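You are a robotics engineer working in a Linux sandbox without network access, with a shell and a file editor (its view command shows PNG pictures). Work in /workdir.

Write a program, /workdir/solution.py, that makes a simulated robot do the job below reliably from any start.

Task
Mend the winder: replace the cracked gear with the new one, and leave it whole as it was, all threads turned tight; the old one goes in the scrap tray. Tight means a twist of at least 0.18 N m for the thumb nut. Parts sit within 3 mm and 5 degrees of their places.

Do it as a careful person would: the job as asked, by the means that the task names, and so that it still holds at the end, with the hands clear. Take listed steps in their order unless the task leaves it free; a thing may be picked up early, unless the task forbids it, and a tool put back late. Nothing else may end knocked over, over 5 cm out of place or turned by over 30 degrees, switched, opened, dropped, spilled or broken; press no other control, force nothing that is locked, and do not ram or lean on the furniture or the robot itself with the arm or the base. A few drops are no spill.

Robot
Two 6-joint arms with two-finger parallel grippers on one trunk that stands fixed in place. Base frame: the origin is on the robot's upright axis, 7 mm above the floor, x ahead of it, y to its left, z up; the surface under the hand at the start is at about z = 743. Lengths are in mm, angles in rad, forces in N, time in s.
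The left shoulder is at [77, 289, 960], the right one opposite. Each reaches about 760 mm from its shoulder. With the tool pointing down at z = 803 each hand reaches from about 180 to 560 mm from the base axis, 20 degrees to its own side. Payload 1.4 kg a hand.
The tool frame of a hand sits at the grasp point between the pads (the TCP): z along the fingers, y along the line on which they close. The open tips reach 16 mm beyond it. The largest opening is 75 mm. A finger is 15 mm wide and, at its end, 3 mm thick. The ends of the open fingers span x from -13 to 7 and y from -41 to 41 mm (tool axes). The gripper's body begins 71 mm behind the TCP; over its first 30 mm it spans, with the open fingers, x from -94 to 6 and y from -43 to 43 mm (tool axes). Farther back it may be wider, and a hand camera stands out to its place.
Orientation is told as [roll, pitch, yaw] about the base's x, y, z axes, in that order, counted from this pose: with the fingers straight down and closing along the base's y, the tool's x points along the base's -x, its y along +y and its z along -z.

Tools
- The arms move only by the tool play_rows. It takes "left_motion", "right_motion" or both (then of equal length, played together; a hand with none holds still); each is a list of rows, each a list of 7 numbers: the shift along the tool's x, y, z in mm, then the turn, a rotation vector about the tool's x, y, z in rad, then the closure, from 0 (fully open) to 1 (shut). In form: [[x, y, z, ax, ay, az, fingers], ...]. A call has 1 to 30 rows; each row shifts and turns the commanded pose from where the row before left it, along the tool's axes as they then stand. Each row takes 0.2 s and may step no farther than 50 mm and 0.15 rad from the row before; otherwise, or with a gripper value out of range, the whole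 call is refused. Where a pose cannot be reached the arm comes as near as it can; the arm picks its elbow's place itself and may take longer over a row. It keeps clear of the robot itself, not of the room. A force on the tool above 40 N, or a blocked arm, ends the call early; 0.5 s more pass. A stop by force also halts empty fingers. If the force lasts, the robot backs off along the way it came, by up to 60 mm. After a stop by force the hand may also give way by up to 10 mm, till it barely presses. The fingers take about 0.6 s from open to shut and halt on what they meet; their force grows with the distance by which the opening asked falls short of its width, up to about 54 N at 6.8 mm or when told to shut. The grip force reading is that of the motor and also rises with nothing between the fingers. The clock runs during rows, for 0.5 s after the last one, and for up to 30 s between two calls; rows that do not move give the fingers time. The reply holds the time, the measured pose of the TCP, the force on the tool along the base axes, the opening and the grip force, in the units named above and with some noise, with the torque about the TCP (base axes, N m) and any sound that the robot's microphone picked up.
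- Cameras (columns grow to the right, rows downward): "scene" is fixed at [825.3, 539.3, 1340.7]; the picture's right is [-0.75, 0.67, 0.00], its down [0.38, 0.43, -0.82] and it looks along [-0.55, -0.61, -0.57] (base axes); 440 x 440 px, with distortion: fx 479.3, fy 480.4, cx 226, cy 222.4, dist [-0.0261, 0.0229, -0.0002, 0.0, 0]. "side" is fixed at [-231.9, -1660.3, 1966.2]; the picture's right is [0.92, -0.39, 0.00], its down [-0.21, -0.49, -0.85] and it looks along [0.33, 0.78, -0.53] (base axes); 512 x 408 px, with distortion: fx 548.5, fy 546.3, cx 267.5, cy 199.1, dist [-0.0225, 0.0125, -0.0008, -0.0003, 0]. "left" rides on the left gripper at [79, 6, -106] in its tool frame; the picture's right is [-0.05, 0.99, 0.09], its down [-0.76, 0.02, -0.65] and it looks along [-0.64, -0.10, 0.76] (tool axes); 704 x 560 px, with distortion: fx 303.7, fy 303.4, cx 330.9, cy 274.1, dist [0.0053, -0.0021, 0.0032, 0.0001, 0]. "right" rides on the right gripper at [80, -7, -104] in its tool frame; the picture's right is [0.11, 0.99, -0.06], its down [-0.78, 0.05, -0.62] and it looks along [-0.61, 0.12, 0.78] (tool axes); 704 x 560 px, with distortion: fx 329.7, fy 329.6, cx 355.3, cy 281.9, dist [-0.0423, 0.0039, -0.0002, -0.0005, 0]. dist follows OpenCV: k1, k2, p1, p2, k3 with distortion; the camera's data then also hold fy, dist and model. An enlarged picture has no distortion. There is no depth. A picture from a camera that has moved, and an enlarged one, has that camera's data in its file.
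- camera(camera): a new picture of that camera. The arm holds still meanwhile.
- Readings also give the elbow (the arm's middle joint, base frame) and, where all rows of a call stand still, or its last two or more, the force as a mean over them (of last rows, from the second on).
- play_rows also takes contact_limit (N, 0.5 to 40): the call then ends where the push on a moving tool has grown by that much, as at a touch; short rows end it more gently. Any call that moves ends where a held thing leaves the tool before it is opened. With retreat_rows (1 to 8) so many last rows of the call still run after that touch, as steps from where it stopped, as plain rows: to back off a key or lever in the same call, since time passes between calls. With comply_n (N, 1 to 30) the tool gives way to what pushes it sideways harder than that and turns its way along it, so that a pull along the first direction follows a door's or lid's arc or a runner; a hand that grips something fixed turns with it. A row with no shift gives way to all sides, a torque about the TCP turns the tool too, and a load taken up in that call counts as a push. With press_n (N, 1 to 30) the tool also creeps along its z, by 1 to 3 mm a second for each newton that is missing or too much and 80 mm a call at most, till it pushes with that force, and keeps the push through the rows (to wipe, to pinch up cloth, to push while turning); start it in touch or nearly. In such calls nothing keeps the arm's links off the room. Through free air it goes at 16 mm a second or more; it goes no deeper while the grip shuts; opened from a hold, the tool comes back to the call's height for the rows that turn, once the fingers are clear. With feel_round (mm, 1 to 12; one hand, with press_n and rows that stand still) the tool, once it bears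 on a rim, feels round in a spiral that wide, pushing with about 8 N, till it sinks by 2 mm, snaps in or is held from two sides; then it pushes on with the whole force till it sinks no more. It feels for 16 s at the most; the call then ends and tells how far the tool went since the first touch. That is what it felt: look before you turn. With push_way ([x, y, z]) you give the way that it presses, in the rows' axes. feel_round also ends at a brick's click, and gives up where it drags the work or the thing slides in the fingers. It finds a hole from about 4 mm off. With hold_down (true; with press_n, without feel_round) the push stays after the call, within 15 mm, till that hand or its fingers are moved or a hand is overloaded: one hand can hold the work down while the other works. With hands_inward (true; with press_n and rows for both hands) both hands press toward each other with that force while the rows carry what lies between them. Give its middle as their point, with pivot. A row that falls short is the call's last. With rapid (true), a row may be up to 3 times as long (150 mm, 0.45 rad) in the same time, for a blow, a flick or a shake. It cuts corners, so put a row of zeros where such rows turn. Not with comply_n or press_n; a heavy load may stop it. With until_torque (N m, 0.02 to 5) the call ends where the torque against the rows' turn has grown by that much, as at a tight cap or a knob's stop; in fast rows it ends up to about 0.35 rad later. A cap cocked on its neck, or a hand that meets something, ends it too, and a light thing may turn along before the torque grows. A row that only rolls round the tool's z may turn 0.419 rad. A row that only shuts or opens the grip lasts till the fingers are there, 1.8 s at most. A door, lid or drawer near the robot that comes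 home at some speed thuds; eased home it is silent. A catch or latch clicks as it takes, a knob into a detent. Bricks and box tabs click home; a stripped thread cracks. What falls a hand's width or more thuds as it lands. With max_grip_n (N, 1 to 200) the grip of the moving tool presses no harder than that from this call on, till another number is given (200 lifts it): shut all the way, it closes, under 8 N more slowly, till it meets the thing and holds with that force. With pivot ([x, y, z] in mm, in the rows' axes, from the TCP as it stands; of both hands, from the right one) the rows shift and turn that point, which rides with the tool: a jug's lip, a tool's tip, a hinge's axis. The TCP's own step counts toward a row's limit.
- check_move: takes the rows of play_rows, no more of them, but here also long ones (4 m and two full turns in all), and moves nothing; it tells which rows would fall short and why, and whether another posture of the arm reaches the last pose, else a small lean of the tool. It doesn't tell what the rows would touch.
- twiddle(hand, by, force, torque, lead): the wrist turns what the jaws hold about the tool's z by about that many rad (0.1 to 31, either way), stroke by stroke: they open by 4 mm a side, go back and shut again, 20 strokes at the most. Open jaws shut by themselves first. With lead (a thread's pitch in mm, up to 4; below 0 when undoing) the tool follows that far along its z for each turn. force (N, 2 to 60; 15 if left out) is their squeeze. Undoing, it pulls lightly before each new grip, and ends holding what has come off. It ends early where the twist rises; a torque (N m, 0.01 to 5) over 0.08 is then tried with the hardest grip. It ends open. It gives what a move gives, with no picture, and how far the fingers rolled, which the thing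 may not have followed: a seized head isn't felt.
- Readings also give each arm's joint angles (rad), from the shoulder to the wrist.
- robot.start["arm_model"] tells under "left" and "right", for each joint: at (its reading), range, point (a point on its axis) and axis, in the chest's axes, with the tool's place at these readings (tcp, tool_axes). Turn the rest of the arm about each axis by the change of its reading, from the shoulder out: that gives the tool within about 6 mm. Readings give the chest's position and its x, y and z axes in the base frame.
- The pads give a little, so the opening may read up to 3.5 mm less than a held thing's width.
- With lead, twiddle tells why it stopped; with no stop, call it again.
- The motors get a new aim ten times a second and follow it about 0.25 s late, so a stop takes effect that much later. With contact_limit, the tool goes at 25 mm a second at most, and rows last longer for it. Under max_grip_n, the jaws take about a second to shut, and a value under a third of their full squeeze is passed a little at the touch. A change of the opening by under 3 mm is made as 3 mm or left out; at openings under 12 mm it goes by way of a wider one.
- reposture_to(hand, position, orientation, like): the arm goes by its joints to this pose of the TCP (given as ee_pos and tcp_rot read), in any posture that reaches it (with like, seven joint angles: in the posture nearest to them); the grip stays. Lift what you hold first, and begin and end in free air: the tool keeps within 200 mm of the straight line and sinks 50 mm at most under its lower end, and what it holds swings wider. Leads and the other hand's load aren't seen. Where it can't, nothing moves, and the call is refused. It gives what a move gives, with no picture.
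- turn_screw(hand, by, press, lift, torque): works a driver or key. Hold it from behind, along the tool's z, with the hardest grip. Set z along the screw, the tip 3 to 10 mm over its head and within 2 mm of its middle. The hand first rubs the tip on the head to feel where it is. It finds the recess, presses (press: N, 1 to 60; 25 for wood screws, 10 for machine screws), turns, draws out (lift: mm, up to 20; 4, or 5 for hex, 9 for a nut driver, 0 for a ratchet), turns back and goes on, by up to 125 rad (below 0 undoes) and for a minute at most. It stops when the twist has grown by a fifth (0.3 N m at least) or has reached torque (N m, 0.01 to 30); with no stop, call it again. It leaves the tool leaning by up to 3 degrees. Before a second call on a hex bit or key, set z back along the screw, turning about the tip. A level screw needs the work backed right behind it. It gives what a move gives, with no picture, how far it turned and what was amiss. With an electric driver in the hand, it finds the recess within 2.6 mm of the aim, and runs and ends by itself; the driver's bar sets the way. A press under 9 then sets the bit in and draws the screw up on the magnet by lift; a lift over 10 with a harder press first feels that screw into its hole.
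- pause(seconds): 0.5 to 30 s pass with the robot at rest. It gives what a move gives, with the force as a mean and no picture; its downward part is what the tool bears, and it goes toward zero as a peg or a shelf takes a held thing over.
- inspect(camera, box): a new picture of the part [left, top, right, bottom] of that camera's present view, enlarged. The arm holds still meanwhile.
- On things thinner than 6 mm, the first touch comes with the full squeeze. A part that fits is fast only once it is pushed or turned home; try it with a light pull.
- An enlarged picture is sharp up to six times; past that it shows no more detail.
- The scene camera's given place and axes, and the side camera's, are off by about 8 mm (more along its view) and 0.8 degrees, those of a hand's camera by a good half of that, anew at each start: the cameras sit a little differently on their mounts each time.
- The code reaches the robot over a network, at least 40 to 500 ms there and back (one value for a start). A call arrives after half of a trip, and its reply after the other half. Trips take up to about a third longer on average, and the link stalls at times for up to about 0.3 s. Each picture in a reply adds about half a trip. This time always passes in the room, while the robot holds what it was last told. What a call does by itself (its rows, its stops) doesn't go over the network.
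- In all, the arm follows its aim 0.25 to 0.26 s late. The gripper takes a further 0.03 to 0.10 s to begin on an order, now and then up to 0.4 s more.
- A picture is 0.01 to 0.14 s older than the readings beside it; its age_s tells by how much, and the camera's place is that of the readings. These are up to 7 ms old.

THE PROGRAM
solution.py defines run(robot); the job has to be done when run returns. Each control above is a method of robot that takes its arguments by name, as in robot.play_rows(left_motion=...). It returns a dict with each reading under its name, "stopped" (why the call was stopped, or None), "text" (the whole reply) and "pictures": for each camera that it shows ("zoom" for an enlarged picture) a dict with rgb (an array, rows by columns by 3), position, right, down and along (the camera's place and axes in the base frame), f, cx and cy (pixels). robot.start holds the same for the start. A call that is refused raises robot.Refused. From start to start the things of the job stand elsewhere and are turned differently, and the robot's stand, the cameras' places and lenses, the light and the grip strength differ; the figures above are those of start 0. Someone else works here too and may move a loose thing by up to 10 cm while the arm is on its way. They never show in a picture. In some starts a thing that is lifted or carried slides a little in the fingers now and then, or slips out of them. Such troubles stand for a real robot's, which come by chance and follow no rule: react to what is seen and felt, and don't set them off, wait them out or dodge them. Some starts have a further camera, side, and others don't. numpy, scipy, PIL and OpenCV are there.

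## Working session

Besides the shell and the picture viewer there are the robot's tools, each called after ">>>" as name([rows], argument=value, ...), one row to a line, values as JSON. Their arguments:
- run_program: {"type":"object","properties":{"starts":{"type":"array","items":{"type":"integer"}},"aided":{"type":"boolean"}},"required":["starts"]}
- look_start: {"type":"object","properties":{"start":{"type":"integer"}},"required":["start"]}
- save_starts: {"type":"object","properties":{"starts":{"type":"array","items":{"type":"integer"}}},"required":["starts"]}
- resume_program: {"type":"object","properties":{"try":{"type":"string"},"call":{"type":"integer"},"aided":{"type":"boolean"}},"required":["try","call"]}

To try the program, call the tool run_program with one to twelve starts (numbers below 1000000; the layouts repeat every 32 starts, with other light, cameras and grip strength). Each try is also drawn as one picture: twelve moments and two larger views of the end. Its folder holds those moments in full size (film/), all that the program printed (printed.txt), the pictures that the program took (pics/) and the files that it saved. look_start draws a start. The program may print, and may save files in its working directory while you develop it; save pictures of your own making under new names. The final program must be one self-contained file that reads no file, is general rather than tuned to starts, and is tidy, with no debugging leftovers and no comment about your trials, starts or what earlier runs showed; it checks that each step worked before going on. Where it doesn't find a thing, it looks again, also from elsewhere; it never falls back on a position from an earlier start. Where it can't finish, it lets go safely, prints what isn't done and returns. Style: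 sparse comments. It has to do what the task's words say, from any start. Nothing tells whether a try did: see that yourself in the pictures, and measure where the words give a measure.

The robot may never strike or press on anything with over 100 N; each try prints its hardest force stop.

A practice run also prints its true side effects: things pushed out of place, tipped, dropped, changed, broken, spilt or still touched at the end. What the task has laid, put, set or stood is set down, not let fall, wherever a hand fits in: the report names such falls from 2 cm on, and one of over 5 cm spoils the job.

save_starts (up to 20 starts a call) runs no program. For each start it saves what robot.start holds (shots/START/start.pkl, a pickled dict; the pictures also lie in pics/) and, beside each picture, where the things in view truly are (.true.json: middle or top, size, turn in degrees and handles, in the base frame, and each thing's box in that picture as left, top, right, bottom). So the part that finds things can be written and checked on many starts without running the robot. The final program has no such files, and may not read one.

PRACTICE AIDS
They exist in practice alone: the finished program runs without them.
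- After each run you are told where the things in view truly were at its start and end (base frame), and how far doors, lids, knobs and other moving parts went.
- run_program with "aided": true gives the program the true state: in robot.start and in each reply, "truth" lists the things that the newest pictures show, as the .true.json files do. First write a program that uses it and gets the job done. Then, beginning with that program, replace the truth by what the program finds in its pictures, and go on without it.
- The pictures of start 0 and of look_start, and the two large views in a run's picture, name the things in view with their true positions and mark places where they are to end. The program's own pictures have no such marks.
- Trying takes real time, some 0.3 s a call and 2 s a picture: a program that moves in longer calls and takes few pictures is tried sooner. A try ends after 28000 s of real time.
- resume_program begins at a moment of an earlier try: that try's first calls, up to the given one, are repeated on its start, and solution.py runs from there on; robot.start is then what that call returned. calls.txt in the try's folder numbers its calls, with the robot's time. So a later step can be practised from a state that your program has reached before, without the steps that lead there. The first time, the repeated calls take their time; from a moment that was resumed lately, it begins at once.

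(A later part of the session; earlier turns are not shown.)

```bash
cd /workdir && cat src/job.py
```

```text
PITCH = 1.25
GRIP = 40
TIGHT = 0.18


class Job(Search):
    def watch(self, hand, thing):
        point = apply(thing.pose, (0, 0, min(thing.high[2] / 2, 25)))
        if self.look(hand, thing, point) or self.look(hand, thing, point, 2 * thing.radius + 30, 20):
            return
        if thing is hand.held:
            self.spot_in_hand(hand)
            raise Mishap(f"the {thing.name} slid in the fingers")
        raise Mishap(f"the {thing.name} isn't seen", None if thing.seated else thing)

    def reach_for(self, hand, thing, grasp, *onward):
        def hover():
            self.use(hand)
            hand.closure = 1 - thing.jaws.opening / 75
            self.travel(hand, thing.pose @ grasp, True)

        hover()
        self.take_stock(thing.middle, *onward)
        hover()
        self.travel(hand, thing.pose @ grasp)
        self.close_in(hand, thing, grasp)

    def close_in(self, hand, thing, grasp, slack=1.5):
        for k in range(6):
            self.watch(hand, thing)
            miss = gap(hand.pose, thing.pose @ grasp)
            log("reach miss", miss * DEG)
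            if max(np.linalg.norm(miss[:2]), abs(miss[2])) < slack + 0.15 * k * k:
                return
            hand.settle(thing.pose @ grasp, max(miss[2], 12), learn=True)
        hand.balked.append(thing.pose @ grasp)
        raise Mishap(f"the fingers don't get round the {thing.name}")

    def grasp(self, hand, thing, force):
        if not -5 < hand.shut(force) - thing.jaws.width < 4:
            hand.open(thing.jaws.opening)
            hand.balked.append(hand.pose)
            raise Mishap(f"the fingers missed the {thing.name}")

    def take(self, hand, thing):
        hand.held, hand.grip, thing.seated = thing, inv(hand.pose) @ thing.pose, False

    def lift(self, hand, height):
        goal = at(z=height) @ hand.pose
        for pull in (0, 4, 10, 18, 26):
            hand.glide(goal, 4, pull=pull)
            log("lift", pull, gap(goal, hand.pose) * DEG)
            if gap(goal, hand.pose)[2] < 12:
                return
        thing = hand.held
        hand.glide(at(z=-height) @ goal, 4)
        self.release(hand)
        raise Mishap(f"the {thing.name} doesn't come free")

    def pick(self, thing, plan):
        thing.jaws = plan.jaws
        self.reach_for(plan.hand, thing, plan.grasp, plan.goal[:3, 3])
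        self.grasp(plan.hand, thing, GRIP)
        self.take(plan.hand, thing)
        self.lift(plan.hand, 18 + thing.depth * (thing.bottom(thing.pose) > self.table + 15))
        self.watch(plan.hand, thing)
        if thing is self.new and not thing.fallen:
            self.square_up(plan.hand, thing)
            self.take(plan.hand, thing)

    def release(self, hand):
        thing, hand.held = hand.held, None
        hand.relax()
        hand.open(thing.jaws.opening)

    def set_down(self, hand, goal):
        thing = hand.held
        self.travel(hand, goal @ inv(hand.grip))
        self.watch(hand, thing)
        bare, self.bare = self.bare, self.bare & (Terrain([thing], 0, 4).grid == 0)
        for push in (5, 9):
            hand.settle(at(z=1) @ goal @ inv(hand.grip), gap(thing.pose, goal)[2], push=push)
            log("set down", gap(thing.pose, goal) * DEG)
            self.watch(hand, thing)
            if gap(thing.pose, goal)[2] < push - 1:
                break
        else:
            raise Mishap(f"something is in the way of the {thing.name}")
        self.bare = bare
        self.release(hand)
        thing.pose = at(*thing.pose[:2, 3], thing.bottom(thing.pose), yaw_of(thing.pose))
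        thing.askew = thing.fallen = False
        if tilt_of(goal) > thing.steady:
            thing.pose, thing.askew, thing.fallen = goal, True, True
        self.travel(hand, hand.pose)
        self.watch(hand, thing)

    def scrap(self, hand, goal):
        place = inv(self.tray.pose) @ goal
        self.travel(hand, goal @ inv(hand.grip))
        self.watch(hand, self.tray)
        self.set_down(hand, self.tray.pose @ place)

    def seat_near(self, thing, T):
        if thing is self.nut:
            return at(*(self.base.pose @ thing.seat)[:3, 3], yaw_of(T))
        return min(self.seats(thing), key=lambda seat: abs(yaw_of(inv(seat) @ T)))

    def line_up(self, hand, goal, height):
        """Comes down to this height over the seat until the held part arrives true. Returns the tool's aim."""
        thing, free = hand.held, height > hand.held.depth
        for k in range(6 if free else 3):
            target = at(z=height) @ self.seat_near(thing, goal)
            hand.settle(target @ inv(hand.grip), 12 if free else 3, learn=free)
            self.watch(hand, thing)
            target = at(z=height) @ self.seat_near(thing, goal)
            miss = gap(thing.pose, target)
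            log("line up", miss * DEG, (hand.friction * 1e3).round(), (hand.bias * 1e3).round())
            if np.linalg.norm(miss * (1, 1, 0.2, 20, 20, max(thing.high[0], 20) * bool(thing.period))) < 0.8 + 0.1 * k:
                break
        return target @ inv(hand.grip)

    def started(self, hand, goal):
        thing = hand.held
        hand.loosen(thing.middle, 0.3, 0.002)
        self.watch(hand, thing)
        miss = gap(thing.pose, self.seat_near(thing, goal))
        log("START ON", thing.name, miss * DEG, hand.reading("ft_force"))
        sunk, aside = (0.3, 1.6) if thing is self.nut else (3, 2)
        return miss[2] < thing.depth - sunk and np.linalg.norm(miss[:2]) < aside

    def start_on(self, hand, goal):
        """Gets the held part started on its shaft, feeling round for it if it lands beside."""
        thing = hand.held
        for _ in range(3):
            self.travel(hand, self.seat_near(thing, goal) @ inv(hand.grip))
            self.watch(hand, thing)
            aim = self.line_up(hand, goal, thing.depth + 3)
            hand.settle(aim, 12, min(14, thing.depth + 2))
            if self.started(hand, goal):
                return
            hand.feel_round(at(z=-4) @ aim, 9, 3)
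            if self.started(hand, goal):
                return
        raise Mishap(f"the {thing.name} doesn't go on")

    def push_home(self, hand, goal):
        thing = hand.held
        for push, turn in ((0, 0), (2, 0.04), (2, -0.04), (4, 0.1), (4, -0.1), (15, 0)):
            seat = self.seat_near(thing, goal)
            if turn:
                turn *= 0.2 if thing is self.bridge else 1
                hand.feel_round(seat @ at(z=gap(thing.pose, seat)[2] - 2, yaw=turn) @ inv(hand.grip), 7, push)
            hand.glide(seat @ at(z=-5, yaw=turn) @ inv(hand.grip), 3, pull=-push)
            hand.loosen(thing.middle, 0.3 + push / 4, 0.002 + push / 400)
            self.watch(hand, thing)
            log("push home", push, turn, gap(thing.pose, seat) * DEG, hand.reading("ft_force"))
            if gap(thing.pose, seat)[2] < 1.5:
                return
        self.lift(hand, thing.depth + 18 - gap(thing.pose, seat)[2])
        raise Mishap(f"the {thing.name} doesn't go home")

    def fit(self, hand, goal):
        thing = hand.held
        self.start_on(hand, goal)
        if thing is self.new:
            self.line_up(hand, goal, 13)
        self.push_home(hand, goal)
        self.release(hand)
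        self.travel(hand, hand.pose)
        thing.pose, thing.askew = self.seat_near(thing, goal), False
        seen = self.look(hand, thing) or self.look(hand, thing, radius=2 * thing.radius + 30)
        seat = self.seat_near(thing, goal)
        miss = gap(thing.pose, seat)
        log("FITTED", thing.name, miss * DEG)
        if not seen or miss[2] > 2.2 or np.linalg.norm(miss[:3]) > 4:
            thing.askew = True
            raise Mishap(f"the {thing.name} doesn't sit right", None if seen else thing)
        thing.pose, thing.seated = at(*seat[:3, 3], yaw_of(thing.pose)), True

    def move(self, thing, plan):
        if plan.hand.held is not thing:
            self.pick(thing, plan)
        self.set_down(plan.hand, plan.goal)

    def parking(self, thing):
        """A plan to stand the thing on the table; what is held already may be let go at a slight tilt."""
        tilts = [(0, 0), *circle(0.25, n=8)] if self.holder(thing) else [(0, 0)]
        return next((p for tilt in tilts for p in self.spots(thing, stance=pose(rot([*tilt, 0])))), None)

    def park(self, thing):
        for _ in range(3):
            plan = self.parking(thing)
            if plan:
                return self.move(thing, plan)
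            self.make_room(thing, [])
        raise Trouble(f"there is no room for the {thing.name}")

    def set_upright(self, thing):
        """Tips a fallen part up as far as the hand can, or else lays it so that it can."""
        for _ in range(4):
            tilt, R = tilt_of(thing.pose), thing.pose[:3, :3]
            rests = [*np.arange(0, min(tilt, thing.steady), 0.18), min(tilt, 1.95)]
            turns = [pose(rot(unit(np.cross(R[:, 2], (0, 0, 1))) * (tilt - rest)) @ R) for rest in rests]
            plans = [p for T in turns for p in islice(self.spots(thing, stance=T), 1)]
            plan = min(plans, key=lambda p: p.cost + 8 * tilt_of(p.goal), default=None)
            log("upright", tilt, plan and (tilt_of(plan.goal), tilt_of(plan.grasp @ pose(DOWN))))
            if plan:
                self.move(thing, plan)
            else:
                self.make_room(thing, [])
            if not thing.fallen:
                return
        raise Trouble(f"the {thing.name} can't be stood up")

    def make_room(self, thing, goals):
        """Stands elsewhere the part that is most in the way of this one."""
        def ways(other):
            with self.without(other):
                holds = self.holds(thing)
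                return bool(self.direct(thing, goals, holds)), bool(self.parking(thing)), len(holds)

        other = thing if self.holder(thing) else max([thing, *filter(self.stands, self.parts)], key=ways)
        plan = self.parking(other)
        if not plan:
            raise Trouble(f"there is no room to move the {thing.name}")
        self.move(other, plan)

    def bring(self, thing, goals, put):
        """Takes the thing to one of the goals, by way of the table if no one grasp serves."""
        for _ in range(7):
            plan, last = self.next_leg(thing, goals)
            if not plan:
                self.make_room(thing, goals)
            elif not last:
                self.move(thing, plan)
            elif plan.hand.held is thing:
                return put(plan.hand, plan.goal)
            else:
                self.pick(thing, plan)
        raise Trouble(f"the {thing.name} doesn't get within reach of its place")

    def fetch_new(self):
        """Brings the new gear nearer if the arm needs so long a lane to it that the parts would find no room."""
        if min(np.linalg.norm((self.new.middle - hand.chain.foot)[:2]) for hand in self.hands) > 615:
            for plan in islice(self.spots(self.new, self.base.middle), 1):
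                self.move(self.new, plan)

    def take_off(self, thing):
        if thing is self.nut and thing.seated:
            self.unscrew()
        if not self.stands(thing):
            self.park(thing)

    def scrap_old(self):
        if not self.scrapped():
            self.bring(self.old, self.tray_spots(), self.scrap)
        if not self.scrapped():
            raise Mishap("the cracked gear isn't in the tray")

    def refit(self, thing):
        self.bring(thing, self.seats(thing), self.fit)

    def nut_height(self):
        return gap(self.nut.pose, self.base.pose @ self.nut.seat)[2]

    def turn_nut(self, hand, angle, pace=0.13, pitch=PITCH, **how):
        """Takes the hand round the stud, along the thread. Tells whether it went all the way."""
        start, axis = hand.pose, apply(self.base.pose, self.nut.seat[:3, 3])
        step = np.array([0, 0, pitch / (2 * np.pi), 0, 0, 1])
        done = hand.follow([nudge(start, a * step, axis) for a in np.linspace(0, angle, int(abs(angle) / pace) + 2)[1:]], **how)
        log("turn", round(angle, 2), done, gap(hand.pose, start)[:3], round(yaw_of(hand.pose @ inv(start)), 3), hand.reading("ft_torque"), hand.reading("ft_force"))
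        hand.loosen(axis, 0.3, 0.003)
        return done

    def wind_back(self, hand, grasp, end):
        """Opens and goes back round the nut for a new stroke."""
        hand.open(46)
        if hand.adrift:
            hand.regain_aim()
        self.turn_nut(hand, end - yaw_of(inv(self.nut.pose) @ hand.pose @ inv(grasp)), 0.14, 0)
        self.close_in(hand, self.nut, at(yaw=end) @ grasp, 2.2)

    def comes_off(self, hand):
        """Tries the held thumb nut with a light pull."""
        start, height = hand.pose, self.nut_height()
        hand.glide(at(z=13) @ start, 4)
        self.watch(hand, self.nut)
        log("pull", gap(hand.pose, start) * DEG, height, self.nut_height())
        off = self.nut_height() > height + 3
        hand.glide(at(z=26 * off) @ start, 4)
        return off

    def unscrew(self):
        nut = self.nut
        hand, grasp, low, high = self.stroke()
        log("stroke", hand.side, low, high, tilt_of(grasp @ pose(DOWN)))
        rise = PITCH * (high - low) / (2 * np.pi)
        self.reach_for(hand, nut, at(yaw=low) @ grasp)
        for risen in np.arange(rise, 14, rise):
            self.grasp(hand, nut, GRIP)
            self.turn_nut(hand, high - low)
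            nut.pose = on_stud = nut.pose @ at(z=rise)
            if max(risen, self.nut_height()) > 6.5:
                self.take(hand, nut)
                try:
                    nut.seated = not self.comes_off(hand)
                except Mishap:
                    nut.seated = self.nut_height() < 11
                if not nut.seated:
                    return self.watch(hand, nut)
                hand.held, nut.pose = None, on_stud
            self.wind_back(hand, grasp, low)
        raise Trouble("the thumb nut doesn't come off")

    def start_nut(self, hand, _):
        nut = self.nut
        _, grasp, low, high = self.stroke()
        hand.grip = inv(grasp)
        self.start_on(hand, self.base.pose @ nut.seat @ at(yaw=high))
        self.turn_nut(hand, low - high, pull=-2)
        if not self.started(hand, nut.pose) or self.nut_height() > 7.3 and self.comes_off(hand):
            raise Mishap("the thumb nut doesn't take the thread")
        self.release(hand)
        nut.pose, nut.seated, nut.askew = self.base.pose @ nut.seat @ at(z=self.nut_height()), True, False

    def twist(self, hand, steps, press=0.0, limit=np.inf):
        """Turns the hand on round the stud in small steps, up to a limit of the twist. Returns the twist."""
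        start, axis, twists = hand.pose, self.nut.pose[:3, 3], [0.0]
        while len(twists) <= steps and np.mean(twists[-3:]) < limit:
            goal = nudge(start, np.r_[0, 0, 0, 0, 0, -0.015 * len(twists)], axis)
            hand.play([hand.joints(goal) + hand.lead(0, -press)] * 3)
            twists.append(hand.reading("ft_torque")[2])
        log("TWIST", np.array(twists), round(yaw_of(hand.pose @ inv(start)), 3), gap(hand.pose, start)[:3], hand.reading("ft_force"))
        return np.mean(twists[-3:])

    def tighten(self, hand):
        """Tells whether the twist, less that of the empty hand, got well past the mark. The press keeps the winder still."""
        idle = max(self.twist(hand, 8), 0.05)
        self.grasp(hand, self.nut, 200)
        twist = self.twist(hand, 30, 10, idle + 1.9 * TIGHT) - idle
        hand.relax()
        hand.loosen(self.nut.middle, 1, 0.03)
        return twist > 1.4 * TIGHT

    def screw_on(self):
        nut = self.nut
        if not nut.seated:
            self.bring(nut, self.seats(nut), self.start_nut)
        hand, grasp, low, high = self.stroke()
        self.reach_for(hand, nut, at(yaw=high) @ grasp)
        for _ in range(int(70 / (high - low)) + 3):
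            self.grasp(hand, nut, 10)
            snug = not self.turn_nut(hand, low - high, pull=-1, until_torque=0.1)
            self.wind_back(hand, grasp, np.clip(0.3, low + 0.3, high) if snug else high)
            log("NUT HEIGHT", self.nut_height())
            if snug:
                tight = self.nut_height() < 2.5 and self.tighten(hand)
                self.wind_back(hand, grasp, high)
                if tight:
                    return
        raise Trouble("the thumb nut doesn't come tight")

    def check_all(self):
        self.take_stock(self.tray.middle)
        self.scrap_old()
        for thing in (self.nut, self.bridge, self.crank, self.cone):
            eyes = chain((h for h in self.hands if self.in_sight(h, thing)), self.lookouts(self.base.middle))
            if not any(self.look(hand, thing) for hand in eyes):
                raise Trouble(f"the {thing.name} isn't seen in its place")

    def clear_hands(self):
        for hand in self.hands:
            if hand.held:
                self.park(hand.held)
            elif hand.closure == 1:
                hand.relax()
                hand.open(hand.reading("width") + 20)
        for hand in self.hands:
            self.rest(hand)

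    def let_go(self):
        """Lowers what a hand still holds until it rests on something, and opens."""
        for hand in self.hands:
            if hand.held:
                hand.glide(at(z=self.table - 5 - hand.held.pose[2, 3]) @ hand.pose, contact_limit=12)
                self.release(hand)
                hand.glide(at(z=90) @ hand.pose)

    def persist(self, step, *things):
        for tries_left in range(6, -1, -1):
            try:
                for thing in self.things:
                    if thing.lost:
                        self.find(thing)
                for thing in self.parts:
                    if thing.fallen and not (thing is self.old and self.scrapped()):
                        self.set_upright(thing)
                return step(*things)
            except (Mishap, self.robot.Refused) as mishap:
                log("MISHAP", mishap)
                if not tries_left:
                    raise Trouble(mishap) from mishap

    def steps(self):
        return [("find the winder", self.survey),
                ("fetch the new gear", self.fetch_new),
                ("take off the cone", self.take_off, self.cone),
                ("take off the crank", self.take_off, self.crank),
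                ("take off the thumb nut", self.take_off, self.nut),
                ("take off the bridge", self.take_off, self.bridge),
                ("put the cracked gear in the scrap tray", self.scrap_old),
                ("fit the new gear", self.refit, self.new),
                ("put back the bridge", self.refit, self.bridge),
                ("screw on the thumb nut", self.screw_on),
                ("put back the crank", self.refit, self.crank),
                ("put back the cone", self.refit, self.cone),
                ("check the work", self.check_all),
                ("take the hands clear", self.clear_hands)]


def run(robot):
    job = Job(robot)
    steps = job.steps()
    for k, (_, *step) in enumerate(steps):
        try:
            job.persist(*step)
        except Trouble as trouble:
            print(f"Stopped because {trouble}. Not done: {', '.join(name for name, *_ in steps[k:-1])}.")
            for way_out in (job.clear_hands, job.let_go):
                with suppress(Trouble, robot.Refused):
                    way_out()
            return
    print("The winder is mended and the cracked gear lies in the scrap tray.")
```

```bash
cd /workdir && cat src/geo.py src/kin.py src/hand.py src/things.py
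```

```text
from collections import namedtuple
from contextlib import contextmanager, suppress
from copy import copy
from functools import lru_cache
from itertools import accumulate, chain, islice, tee

import numpy as np
import cv2
from scipy.linalg import block_diag
from scipy.ndimage import maximum_filter1d
from scipy.spatial.transform import Rotation

DOWN = np.diag([-1.0, 1.0, -1.0])


def rot(v):
    return cv2.Rodrigues(np.asarray(v, float))[0]


def rotvec(R):
    return Rotation.from_matrix(R[:3, :3]).as_rotvec()


def pose(R=None, p=(0, 0, 0)):
    T = np.eye(4)
    if R is not None:
        T[:3, :3] = R
    T[:3, 3] = p
    return T


def at(x=0.0, y=0.0, z=0.0, yaw=0.0):
    return pose(rot([0, 0, yaw]), (x, y, z))


def inv(T):
    return pose(T[:3, :3].T, -T[:3, :3].T @ T[:3, 3])


def apply(T, P):
    return np.asarray(P, float) @ T[:3, :3].T + T[:3, 3]


def yaw_of(T):
    return np.arctan2(T[1, 0] - T[0, 1], T[0, 0] + T[1, 1])


def tilt_of(T):
    return np.arccos(np.clip(T[2, 2], -1, 1))


def wrap(angle, period=2 * np.pi):
    return (angle + period / 2) % period - period / 2


def gap(A, B):
    """Shift and turn, in the outer axes, that take B to A."""
    return np.r_[A[:3, 3] - B[:3, 3], rotvec(A[:3, :3] @ B[:3, :3].T)]


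def nudge(T, step, about=None):
    about = T[:3, 3] if about is None else about
    R = rot(step[3:])
    return pose(R, about - R @ about + step[:3]) @ T


def line(A, B, pace, turn=0.05):
    step = gap(B, A)
    n = int(max(np.linalg.norm(step[:3]) / pace, np.linalg.norm(step[3:]) / turn)) + 1
    return [nudge(A, step * k / n) for k in range(1, n + 1)]


def read_pose(reply, side):
    R = Rotation.from_euler("xyz", reply[side + "_tcp_rot"]).as_matrix() @ DOWN
    return pose(R, reply[side + "_ee_pos"])


def tool(p, yaw=0.0, lean=0.0, roll=0.0):
    """Tool pose at p; a positive lean points the fingers forward, away from the camera's side."""
    return pose(rot([0, 0, yaw]) @ rot([roll, 0, 0]) @ rot([0, -lean, 0]) @ DOWN, p)


class Chain:
    """One arm: swing, three bends in an upright plane, wrist roll and spin."""

    def __init__(self, start, side):
        m = start["arm_model"][side]
        used = [i for i, a in enumerate(m["axis"]) if np.any(a)]
        chest = pose(np.array(start["chest axes"]).T, start["chest position"])
        points = apply(chest, np.array(m["point"])[used])
        axes = unit(np.array(m["axis"])[used] @ chest[:3, :3].T)
        self.foot = np.r_[points[0, :2], points[1, 2]]
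        swing = np.arctan2(-axes[1, 0], axes[1, 1])
        plane = inv(at(*self.foot, swing))
        points, axes = apply(plane, points), axes @ plane[:3, :3].T
        tcp = plane @ chest @ pose(rot(rotvec(np.array(m["tool_axes"]).T)), m["tcp"])
        along = np.linalg.lstsq(np.c_[axes[4], -axes[5]], points[5] - points[4], rcond=None)[0]
        wrist = points[4] + along[0] * axes[4]
        pitch, roll, spin = self.wrist_angles(tcp[:3, :3])
        self.shoulder = points[1, 0]
        self.upper, self.fore = np.linalg.norm(np.diff(points[1:4], axis=0), axis=1)
        self.drop = rot([0, -pitch, 0]) @ (wrist - points[3]) * [1, 0, 1]
        self.wrist = apply(inv(tcp), wrist)
        self.tip = pose(DOWN) @ pose(p=-self.wrist)
        signs = np.sign([axes[0, 2], *axes[1:4, 1], axes[4] @ rot([0, pitch, 0])[:, 0], -axes[5] @ tcp[:3, 2]])
        spans = np.array(m["range"])[used] - np.array(m["at"])[used, None]
        self.low, self.high = np.sort(self.solve(inv(plane) @ tcp)[:, None] + signs[:, None] * spans).T

    @staticmethod
    def wrist_angles(R):
        R = R @ DOWN
        return np.arctan2(R[0, 2], R[2, 2]), np.arcsin(np.clip(-R[1, 2], -1, 1)), np.arctan2(R[1, 0], R[1, 1])

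    def frames(self, q):
        links = [at(*self.foot, q[0]), pose(rot([0, q[1], 0]), (self.shoulder, 0, 0)),
                 pose(rot([0, q[2], 0]), (self.upper, 0, 0)), pose(rot([0, q[3], 0]), (self.fore, 0, 0)),
                 pose(rot([q[4], 0, 0]), self.drop), at(yaw=q[5]), self.tip]
        return list(accumulate(links, np.matmul))

    def forward(self, q):
        return self.frames(q)[-1]

    def load(self, q):
        """A measure of the load on the shoulder, with which its friction grows."""
        return 50 + np.linalg.norm(self.frames(q)[4][:2, 3] - self.foot[:2])

    def jacobian(self, q):
        *joints, tip = self.frames(q)
        axes = np.array([T[:3, k] for T, k in zip(joints, (2, 1, 1, 1, 0, 2))])
        return np.c_[np.cross(axes, [tip[:3, 3] - T[:3, 3] for T in joints]), axes].T

    def solve(self, goal):
        """Joint angles for a tool pose; out of reach, the elbow comes out nearly straight."""
        w = apply(goal, self.wrist) - self.foot
        swing = np.arctan2(w[1], w[0])
        pitch, roll, spin = self.wrist_angles(rot([0, 0, -swing]) @ goal[:3, :3])
        x, _, z = np.array([np.hypot(w[0], w[1]) - self.shoulder, 0, w[2]]) - rot([0, pitch, 0]) @ self.drop
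        bend = np.arccos(np.clip((x * x + z * z - self.upper ** 2 - self.fore ** 2) / (2 * self.upper * self.fore), -1, 0.965))
        lift = np.arctan2(-z, x) - np.arctan2(self.fore * np.sin(bend), self.upper + self.fore * np.cos(bend))
        return np.array([swing, lift, bend, pitch - lift - bend, roll, spin])

    def room(self, q):
        return min((q - self.low).min(), (self.high - q).min(), q[2] - 0.34)


FRICTION = np.array([6, 24, 19, 18, 20, 13]) * 1e-3
STIFFNESS = np.array([80, 80, 80, 10, 10, 5]) * 1e3
PLAY = np.array([4, 2, 2, 3, 3, 2]) * 1e-3
TRUNK = 158
BULK = np.array([(x, side * y, z) for x, y, z in ((104, 28, -88), (104, 28, -135), (8, 72, -56), (8, 72, -130),
                                                  (-96, 72, -56), (-96, 72, -130), (-10, 35, -240)) for side in (1, -1)])


def clearance(T):
    """How far a hand at this pose is ahead of the robot's body."""
    return apply(T, BULK)[:, 0].min() - TRUNK


class Trouble(Exception):
    """The job can't go on."""


class Mishap(Trouble):
    """A step has to be begun anew, after a search for the thing that was lost in it."""

    def __init__(self, text, lost=None):
        super().__init__(text)
        if lost:
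            lost.lost = True


class Hand:
    """An arm that learns its own friction and, from pictures, how far its readings are off."""

    def __init__(self, robot, side):
        self.robot, self.side, self.reply = robot, side, robot.start
        self.chain = Chain(robot.start, side)
        self.aim, self.adrift = read_pose(robot.start, side), False
        self.q = self.chain.solve(self.aim)
        self.lens = View(robot.start["pictures"][side])
        self.mount = self.told_mount = inv(self.aim) @ self.lens.pose
        self.closure, self.held, self.grip, self.balked = 0.0, None, None, []
        self.friction, self.bias = FRICTION.copy(), np.zeros(6)
        # Joint offsets, sag of the three bends, place of the arm's foot, and play that changes on the way.
        self.errors = np.zeros(21)
        self.cov = np.diag(np.r_[[0.04] * 6, [0.02] * 3, 20, 20, 12, 0.006, 0.006, 0.05, PLAY] ** 2)

    def reading(self, name):
        return np.array(self.reply[f"{self.side}_{name}"])

    def model(self, q, errors):
        frames = self.chain.frames(q)
        weight = apply(frames[-1], self.chain.wrist)
        levers = np.array([(weight - T[:3, 3]) @ frames[0][:3, 0] for T in frames[1:4]]) / 400
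        bent = q + errors[:6] + errors[15:] + np.r_[0, errors[6:9] * levers, 0, 0]
        return nudge(self.chain.forward(bent), errors[9:15], self.chain.foot)

    @property
    def pose(self):
        return self.model(self.q, self.errors)

    @property
    def camera(self):
        return self.pose @ self.mount

    def joints(self, goal, rounds=4):
        q = self.chain.solve(goal)
        for _ in range(rounds):
            q = self.chain.solve(goal @ inv(self.model(q, self.errors)) @ self.chain.forward(q))
        return q

    def slopes(self, arm):
        now = self.pose @ arm
        return np.array([gap(self.model(self.q, self.errors + d) @ arm, now) for d in 1e-4 * np.eye(21)]).T / 1e-4

    def doubt(self, point):
        J = self.slopes(inv(self.pose) @ pose(p=point))
        return np.sqrt(np.diag(J @ self.cov @ J.T))

    def calibrate(self, seen, point, spread):
        arm, prior = inv(seen) @ pose(p=point), self.errors
        self.cov[15:, 15:] += np.diag(PLAY ** 2 / 4)
        for _ in range(2):
            J = self.slopes(arm)
            gain = self.cov @ J.T @ np.linalg.inv(J @ self.cov @ J.T + np.diag(spread ** 2))
            self.errors = prior + gain @ (gap(seen @ arm, self.pose @ arm) + J @ (self.errors - prior))
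        self.cov -= gain @ J @ self.cov

    def loosen(self, point, shift, turn):
        """Allows for the winder having crept about this point."""
        x, y, _ = self.chain.foot - point
        ways = np.zeros((3, 21))
        ways[:, [9, 10, 14]] = [[shift, 0, 0], [0, shift, 0], [-y * turn, x * turn, turn]]
        self.cov += ways.T @ ways

    def moved_to(self, reading):
        q = self.chain.solve(reading)
        self.friction[1] *= self.chain.load(q) / self.chain.load(self.q)
        kept = np.exp(-np.sum((q - self.q) ** 2) / 0.15)
        fade = np.r_[np.ones(15), np.full(6, kept)]
        self.q, self.errors, self.cov = q, self.errors * fade, self.cov * np.outer(fade, fade)
        self.cov[15:, 15:] += np.diag(PLAY ** 2 * (1 - kept ** 2))
        if self.held:
            self.held.pose = self.pose @ self.grip

    def call(self, control, **arguments):
        self.reply = getattr(self.robot, control)(**arguments)
        self.moved_to(read_pose(self.reply, self.side))

    def picture(self, point=None, radius=None):
        if point is None:
            view = View(self.robot.camera(camera=self.side)["pictures"][self.side])
        else:
            p, size = apply(inv(self.camera), point), self.lens.size
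            scale = self.lens.f / max(p[2], 30)
            half = size / 2 * np.clip(2 * radius * scale / size[1], 1 / 6, 1)
            middle = np.clip(p[:2] * scale + self.lens.c, half, size - half)
            box = [int(v) for v in (*(middle - half), *(middle + half))]
            view = View(self.robot.inspect(camera=self.side, box=box)["pictures"]["zoom"])
        self.moved_to(view.pose @ inv(self.told_mount))
        return view

    def play(self, qs, **options):
        """Commands these joint angles, a row each. Tells whether all of them ran."""
        rows = []
        for q in qs:
            goal = self.chain.forward(np.clip(q, self.chain.low, self.chain.high))
            for T in line(self.aim, at(x=max(0, -clearance(goal))) @ goal, 48, 0.148):
                step = inv(self.aim) @ T
                shift, turn = step[:3, 3].round(1), rotvec(step).round(4)
                self.aim = self.aim @ pose(rot(turn), shift)
                rows.append([float(v) for v in (*shift, *turn, self.closure)])
        for k in range(0, len(rows), 30):
            self.call("play_rows", **{self.side + "_motion": rows[k:k + 30]}, **options)
            stopped = self.reply["stopped"] or "out of reach" in self.reply["text"]
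            if stopped:
                self.aim, self.adrift = read_pose(self.reply, self.side), True
            if self.held and self.reading("width") < self.held.jaws.width - 9:
                thing, self.held = self.held, None
                thing.askew = True
                raise Mishap(f"the {thing.name} slipped from the fingers", thing)
            if stopped:
                return False
        return True

    def regain_aim(self):
        """After a stop the commanded pose is known only roughly; a move to a stated pose fixes it."""
        self.aim, self.adrift = read_pose(self.reply, self.side), False
        self.call("reposture_to", hand=self.side, position=self.reading("ee_pos").tolist(),
                  orientation=self.reading("tcp_rot").tolist(), like=self.reading("joint angles").tolist())

    def lead(self, way, pull=0.0):
        """How far the command has to lead the joints for them to move that way, pulling up with this force."""
        pull += self.held.weight if self.held else 0
        return self.bias + way * self.friction + self.chain.jacobian(self.q)[2] * pull / STIFFNESS

    def feel_friction(self):
        middle, down, lags = self.q, np.array([1, 1, 1, -1, 1, 1]), []
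        for way in (down, -down) * 2:
            path = np.linspace(self.q + way * self.friction, middle + way * (self.friction + 0.035), 9)
            self.play([*path, path[-1]])
            lags.append(path[-1] - self.q)
        self.bias = np.mean(lags, 0)
        self.friction = np.mean(np.abs(lags - self.bias), 0)
        self.relax()

    def relax(self):
        return self.play([self.q + self.bias])

    def learn(self, start, q, way):
        """Corrects the friction's figures by what the joints missed on their way through free air."""
        short = np.clip(q - self.q, -0.015, 0.015) * (np.abs(way) == 1) * (way * (q - start) > 0)
        log("LEARN", self.side, q, way, (1e3 * (q - start)).round(), (1e3 * (q - self.q)).round(), (1e3 * (self.bias + way * self.friction)).round())
        self.bias = self.bias + 0.35 * short
        self.friction = np.clip(self.friction + 0.35 * way * short, 0.3 * FRICTION, 2.5 * FRICTION)

    def arrive(self, rows, q, way, learn=False, **options):
        """Plays the rows, then eases off."""
        start = self.q
        done = self.play(rows + [rows[-1]] * 2 + [q + self.lead(0)] * 2, **options)
        if done and learn:
            self.learn(start, q, way)
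        return done

    def follow(self, poses, pull=0.0, **options):
        """Moves through the poses, each joint's command leading by what its friction holds it back."""
        qs = np.array([self.q] + [self.joints(T) for T in poses])
        k = np.arange(len(poses))
        ways = np.clip((qs[np.minimum(k + 2, len(poses))] - qs[np.maximum(k - 1, 0)]) / 0.006, -1, 1)
        return self.arrive(list(qs[1:] + self.lead(ways, pull)), qs[-1], ways[-1], **options)

    def glide(self, goal, pace=5.0, **how):
        return self.follow(line(self.pose, goal, pace), **how)

    def settle(self, goal, rise, beyond=0.0, push=0.0, learn=False):
        """Comes down on the goal from above, each joint from a known side; then goes on beyond it, or pushes."""
        start, q, top = self.q, self.joints(goal), self.joints(at(z=rise) @ goal)
        way = np.where(q - self.joints(at(z=8) @ goal) < -0.002, -1, 1)
        rows = [start + (top - start) * k + self.lead(np.clip((top - start) / 0.006, -1, 1)) for k in (0.5, 1)]
        top -= way * np.maximum(0, 0.014 - way * (q - top))
        if not self.play(rows + [top + self.lead(-way)] * 2):
            return False
        if learn:
            self.learn(start, top, -way)
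        qs = [top, *[self.joints(at(z=z) @ goal) for z in np.linspace(rise, -beyond, int((rise + beyond) / 4) + 2)]]
        rows = list(qs + self.lead(way)) + [qs[-1] + self.lead(way, -f) for f in np.arange(push, 0, -1.5)[::-1]]
        return self.arrive(rows, qs[-1], way, learn)

    def feel_round(self, aim, radius, push):
        """Circles about the aim under a light push, so that a part that bears on a rim finds its hole."""
        k = np.linspace(0, 1, 49)[1:, None]
        spiral = radius * np.minimum(k / 0.8, (1 - k) / 0.2) * np.tile(circle(1, n=8), (6, 1))
        self.follow([at(x, y) @ aim for x, y in spiral], pull=-push)

    def open(self, width):
        self.closure = float(np.clip(1 - width / 75, 0, 1))
        self.play([self.q + self.bias] * 3)

    def shut(self, force):
        self.closure = 1.0
        self.play([self.q + self.bias] * 7, max_grip_n=force)
        return float(self.reading("width"))


Jaws = namedtuple("Jaws", "width opening")


class Handle(namedtuple("Handle", "x y z width")):
    def jaws(self, spare=24):
        return Jaws(self.width, self.width + spare)


class Thing:
    """A thing on the bench. Seat: its place on the winder; period: the turn after which it looks the same.
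    Askew: it may lie anyhow, on anything; fallen: it is off its foot."""

    def __init__(self, name, shape, seat=None, period=2 * np.pi):
        self.name, self.shape, self.seat, self.period = name, shape, seat, period
        self.pose, self.seated = None, seat is not None
        self.lost = self.askew = self.fallen = False
        self.low, self.high = np.min([s.low for s in shape], 0), np.max([s.high for s in shape], 0)
        self.centre, self.radius = (self.low + self.high) / 2, np.linalg.norm(self.high - self.low) / 2
        self.points, self.large = surface(shape, 6), self.radius > 70

    @property
    def middle(self):
        return apply(self.pose, self.centre)

    def bottom(self, T):
        return apply(T, self.points)[:, 2].min()


class Part(Thing):
    """Depth: how far it is lifted to come free. Upright, it is held with the fingertips at its first handle,
    or at another in a tight place; fallen, by its neck. From a tilt under steady it rights itself."""

    def __init__(self, name, shape, seat, period, depth, weight, handles, neck=None, steady=0.4):
        super().__init__(name, shape, seat, period)
        self.depth, self.weight, self.steady = depth, weight, steady
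        self.handles, self.neck = [Handle(*h) for h in handles], neck and Handle(*neck)
        self.jaws = self.handles[0].jaws()


def surface(shape, spacing):
    """Points along all edges of a shape."""
    ends = np.concatenate([s.edges[:, :2] for s in shape])
    return thinned(np.concatenate([np.linspace(a, b, int(np.linalg.norm(b - a) / spacing) + 2) for a, b in ends]), spacing / 2)


def thinned(P, spacing):
    return P[np.unique(np.round(P / spacing), axis=0, return_index=True)[1]]


@lru_cache(None)
def hand_points(opening):
    body = [prism(rect(x, x + 26, -y, y), -130, -56) for x in range(-96, 0, 26) for y in (25, 50, 72)]
    camera = [prism(rect(8, 104, -y, y), -135, -88) for y in (10, 28)]
    wrist = [lathe((r, -135), x=-44) for r in (60, 105)]
    return np.r_[surface(finger_shape(opening)[:2], 3), surface(body + camera + wrist, 8)]


class Terrain:
    """Heights of the things on the table, each grown sideways by a margin."""

    def __init__(self, things, table, margin):
        self.grid = np.full((900, 500), table, np.float32)
        blocks = [apply(t.pose, s.edges[:, 0]) for t in things for s in t.shape if len(s.faces)]
        for P in sorted(blocks, key=lambda P: P[:, 2].max()):
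            cv2.fillConvexPoly(self.grid, cv2.convexHull(self.cells(P)), float(P[:, 2].max()))
        size = 2 * round(margin / 2) + 1
        self.grid = cv2.dilate(self.grid, cv2.getStructuringElement(cv2.MORPH_ELLIPSE, (size, size)))

    @staticmethod
    def cells(P):
        return np.clip(np.round((P[..., :2] + (0, 900)) / 2), 0, (499, 899)).astype(np.int32)

    @staticmethod
    def points(z):
        y, x = np.mgrid[-900:900:2, 0:1000:2]
        return np.dstack([x, y, np.full(x.shape, z)])

    def depth(self, P):
        """How far the points have to rise to be clear."""
        u, v = self.cells(P).T
        return float(np.max(self.grid[v, u] - P[:, 2]))
```

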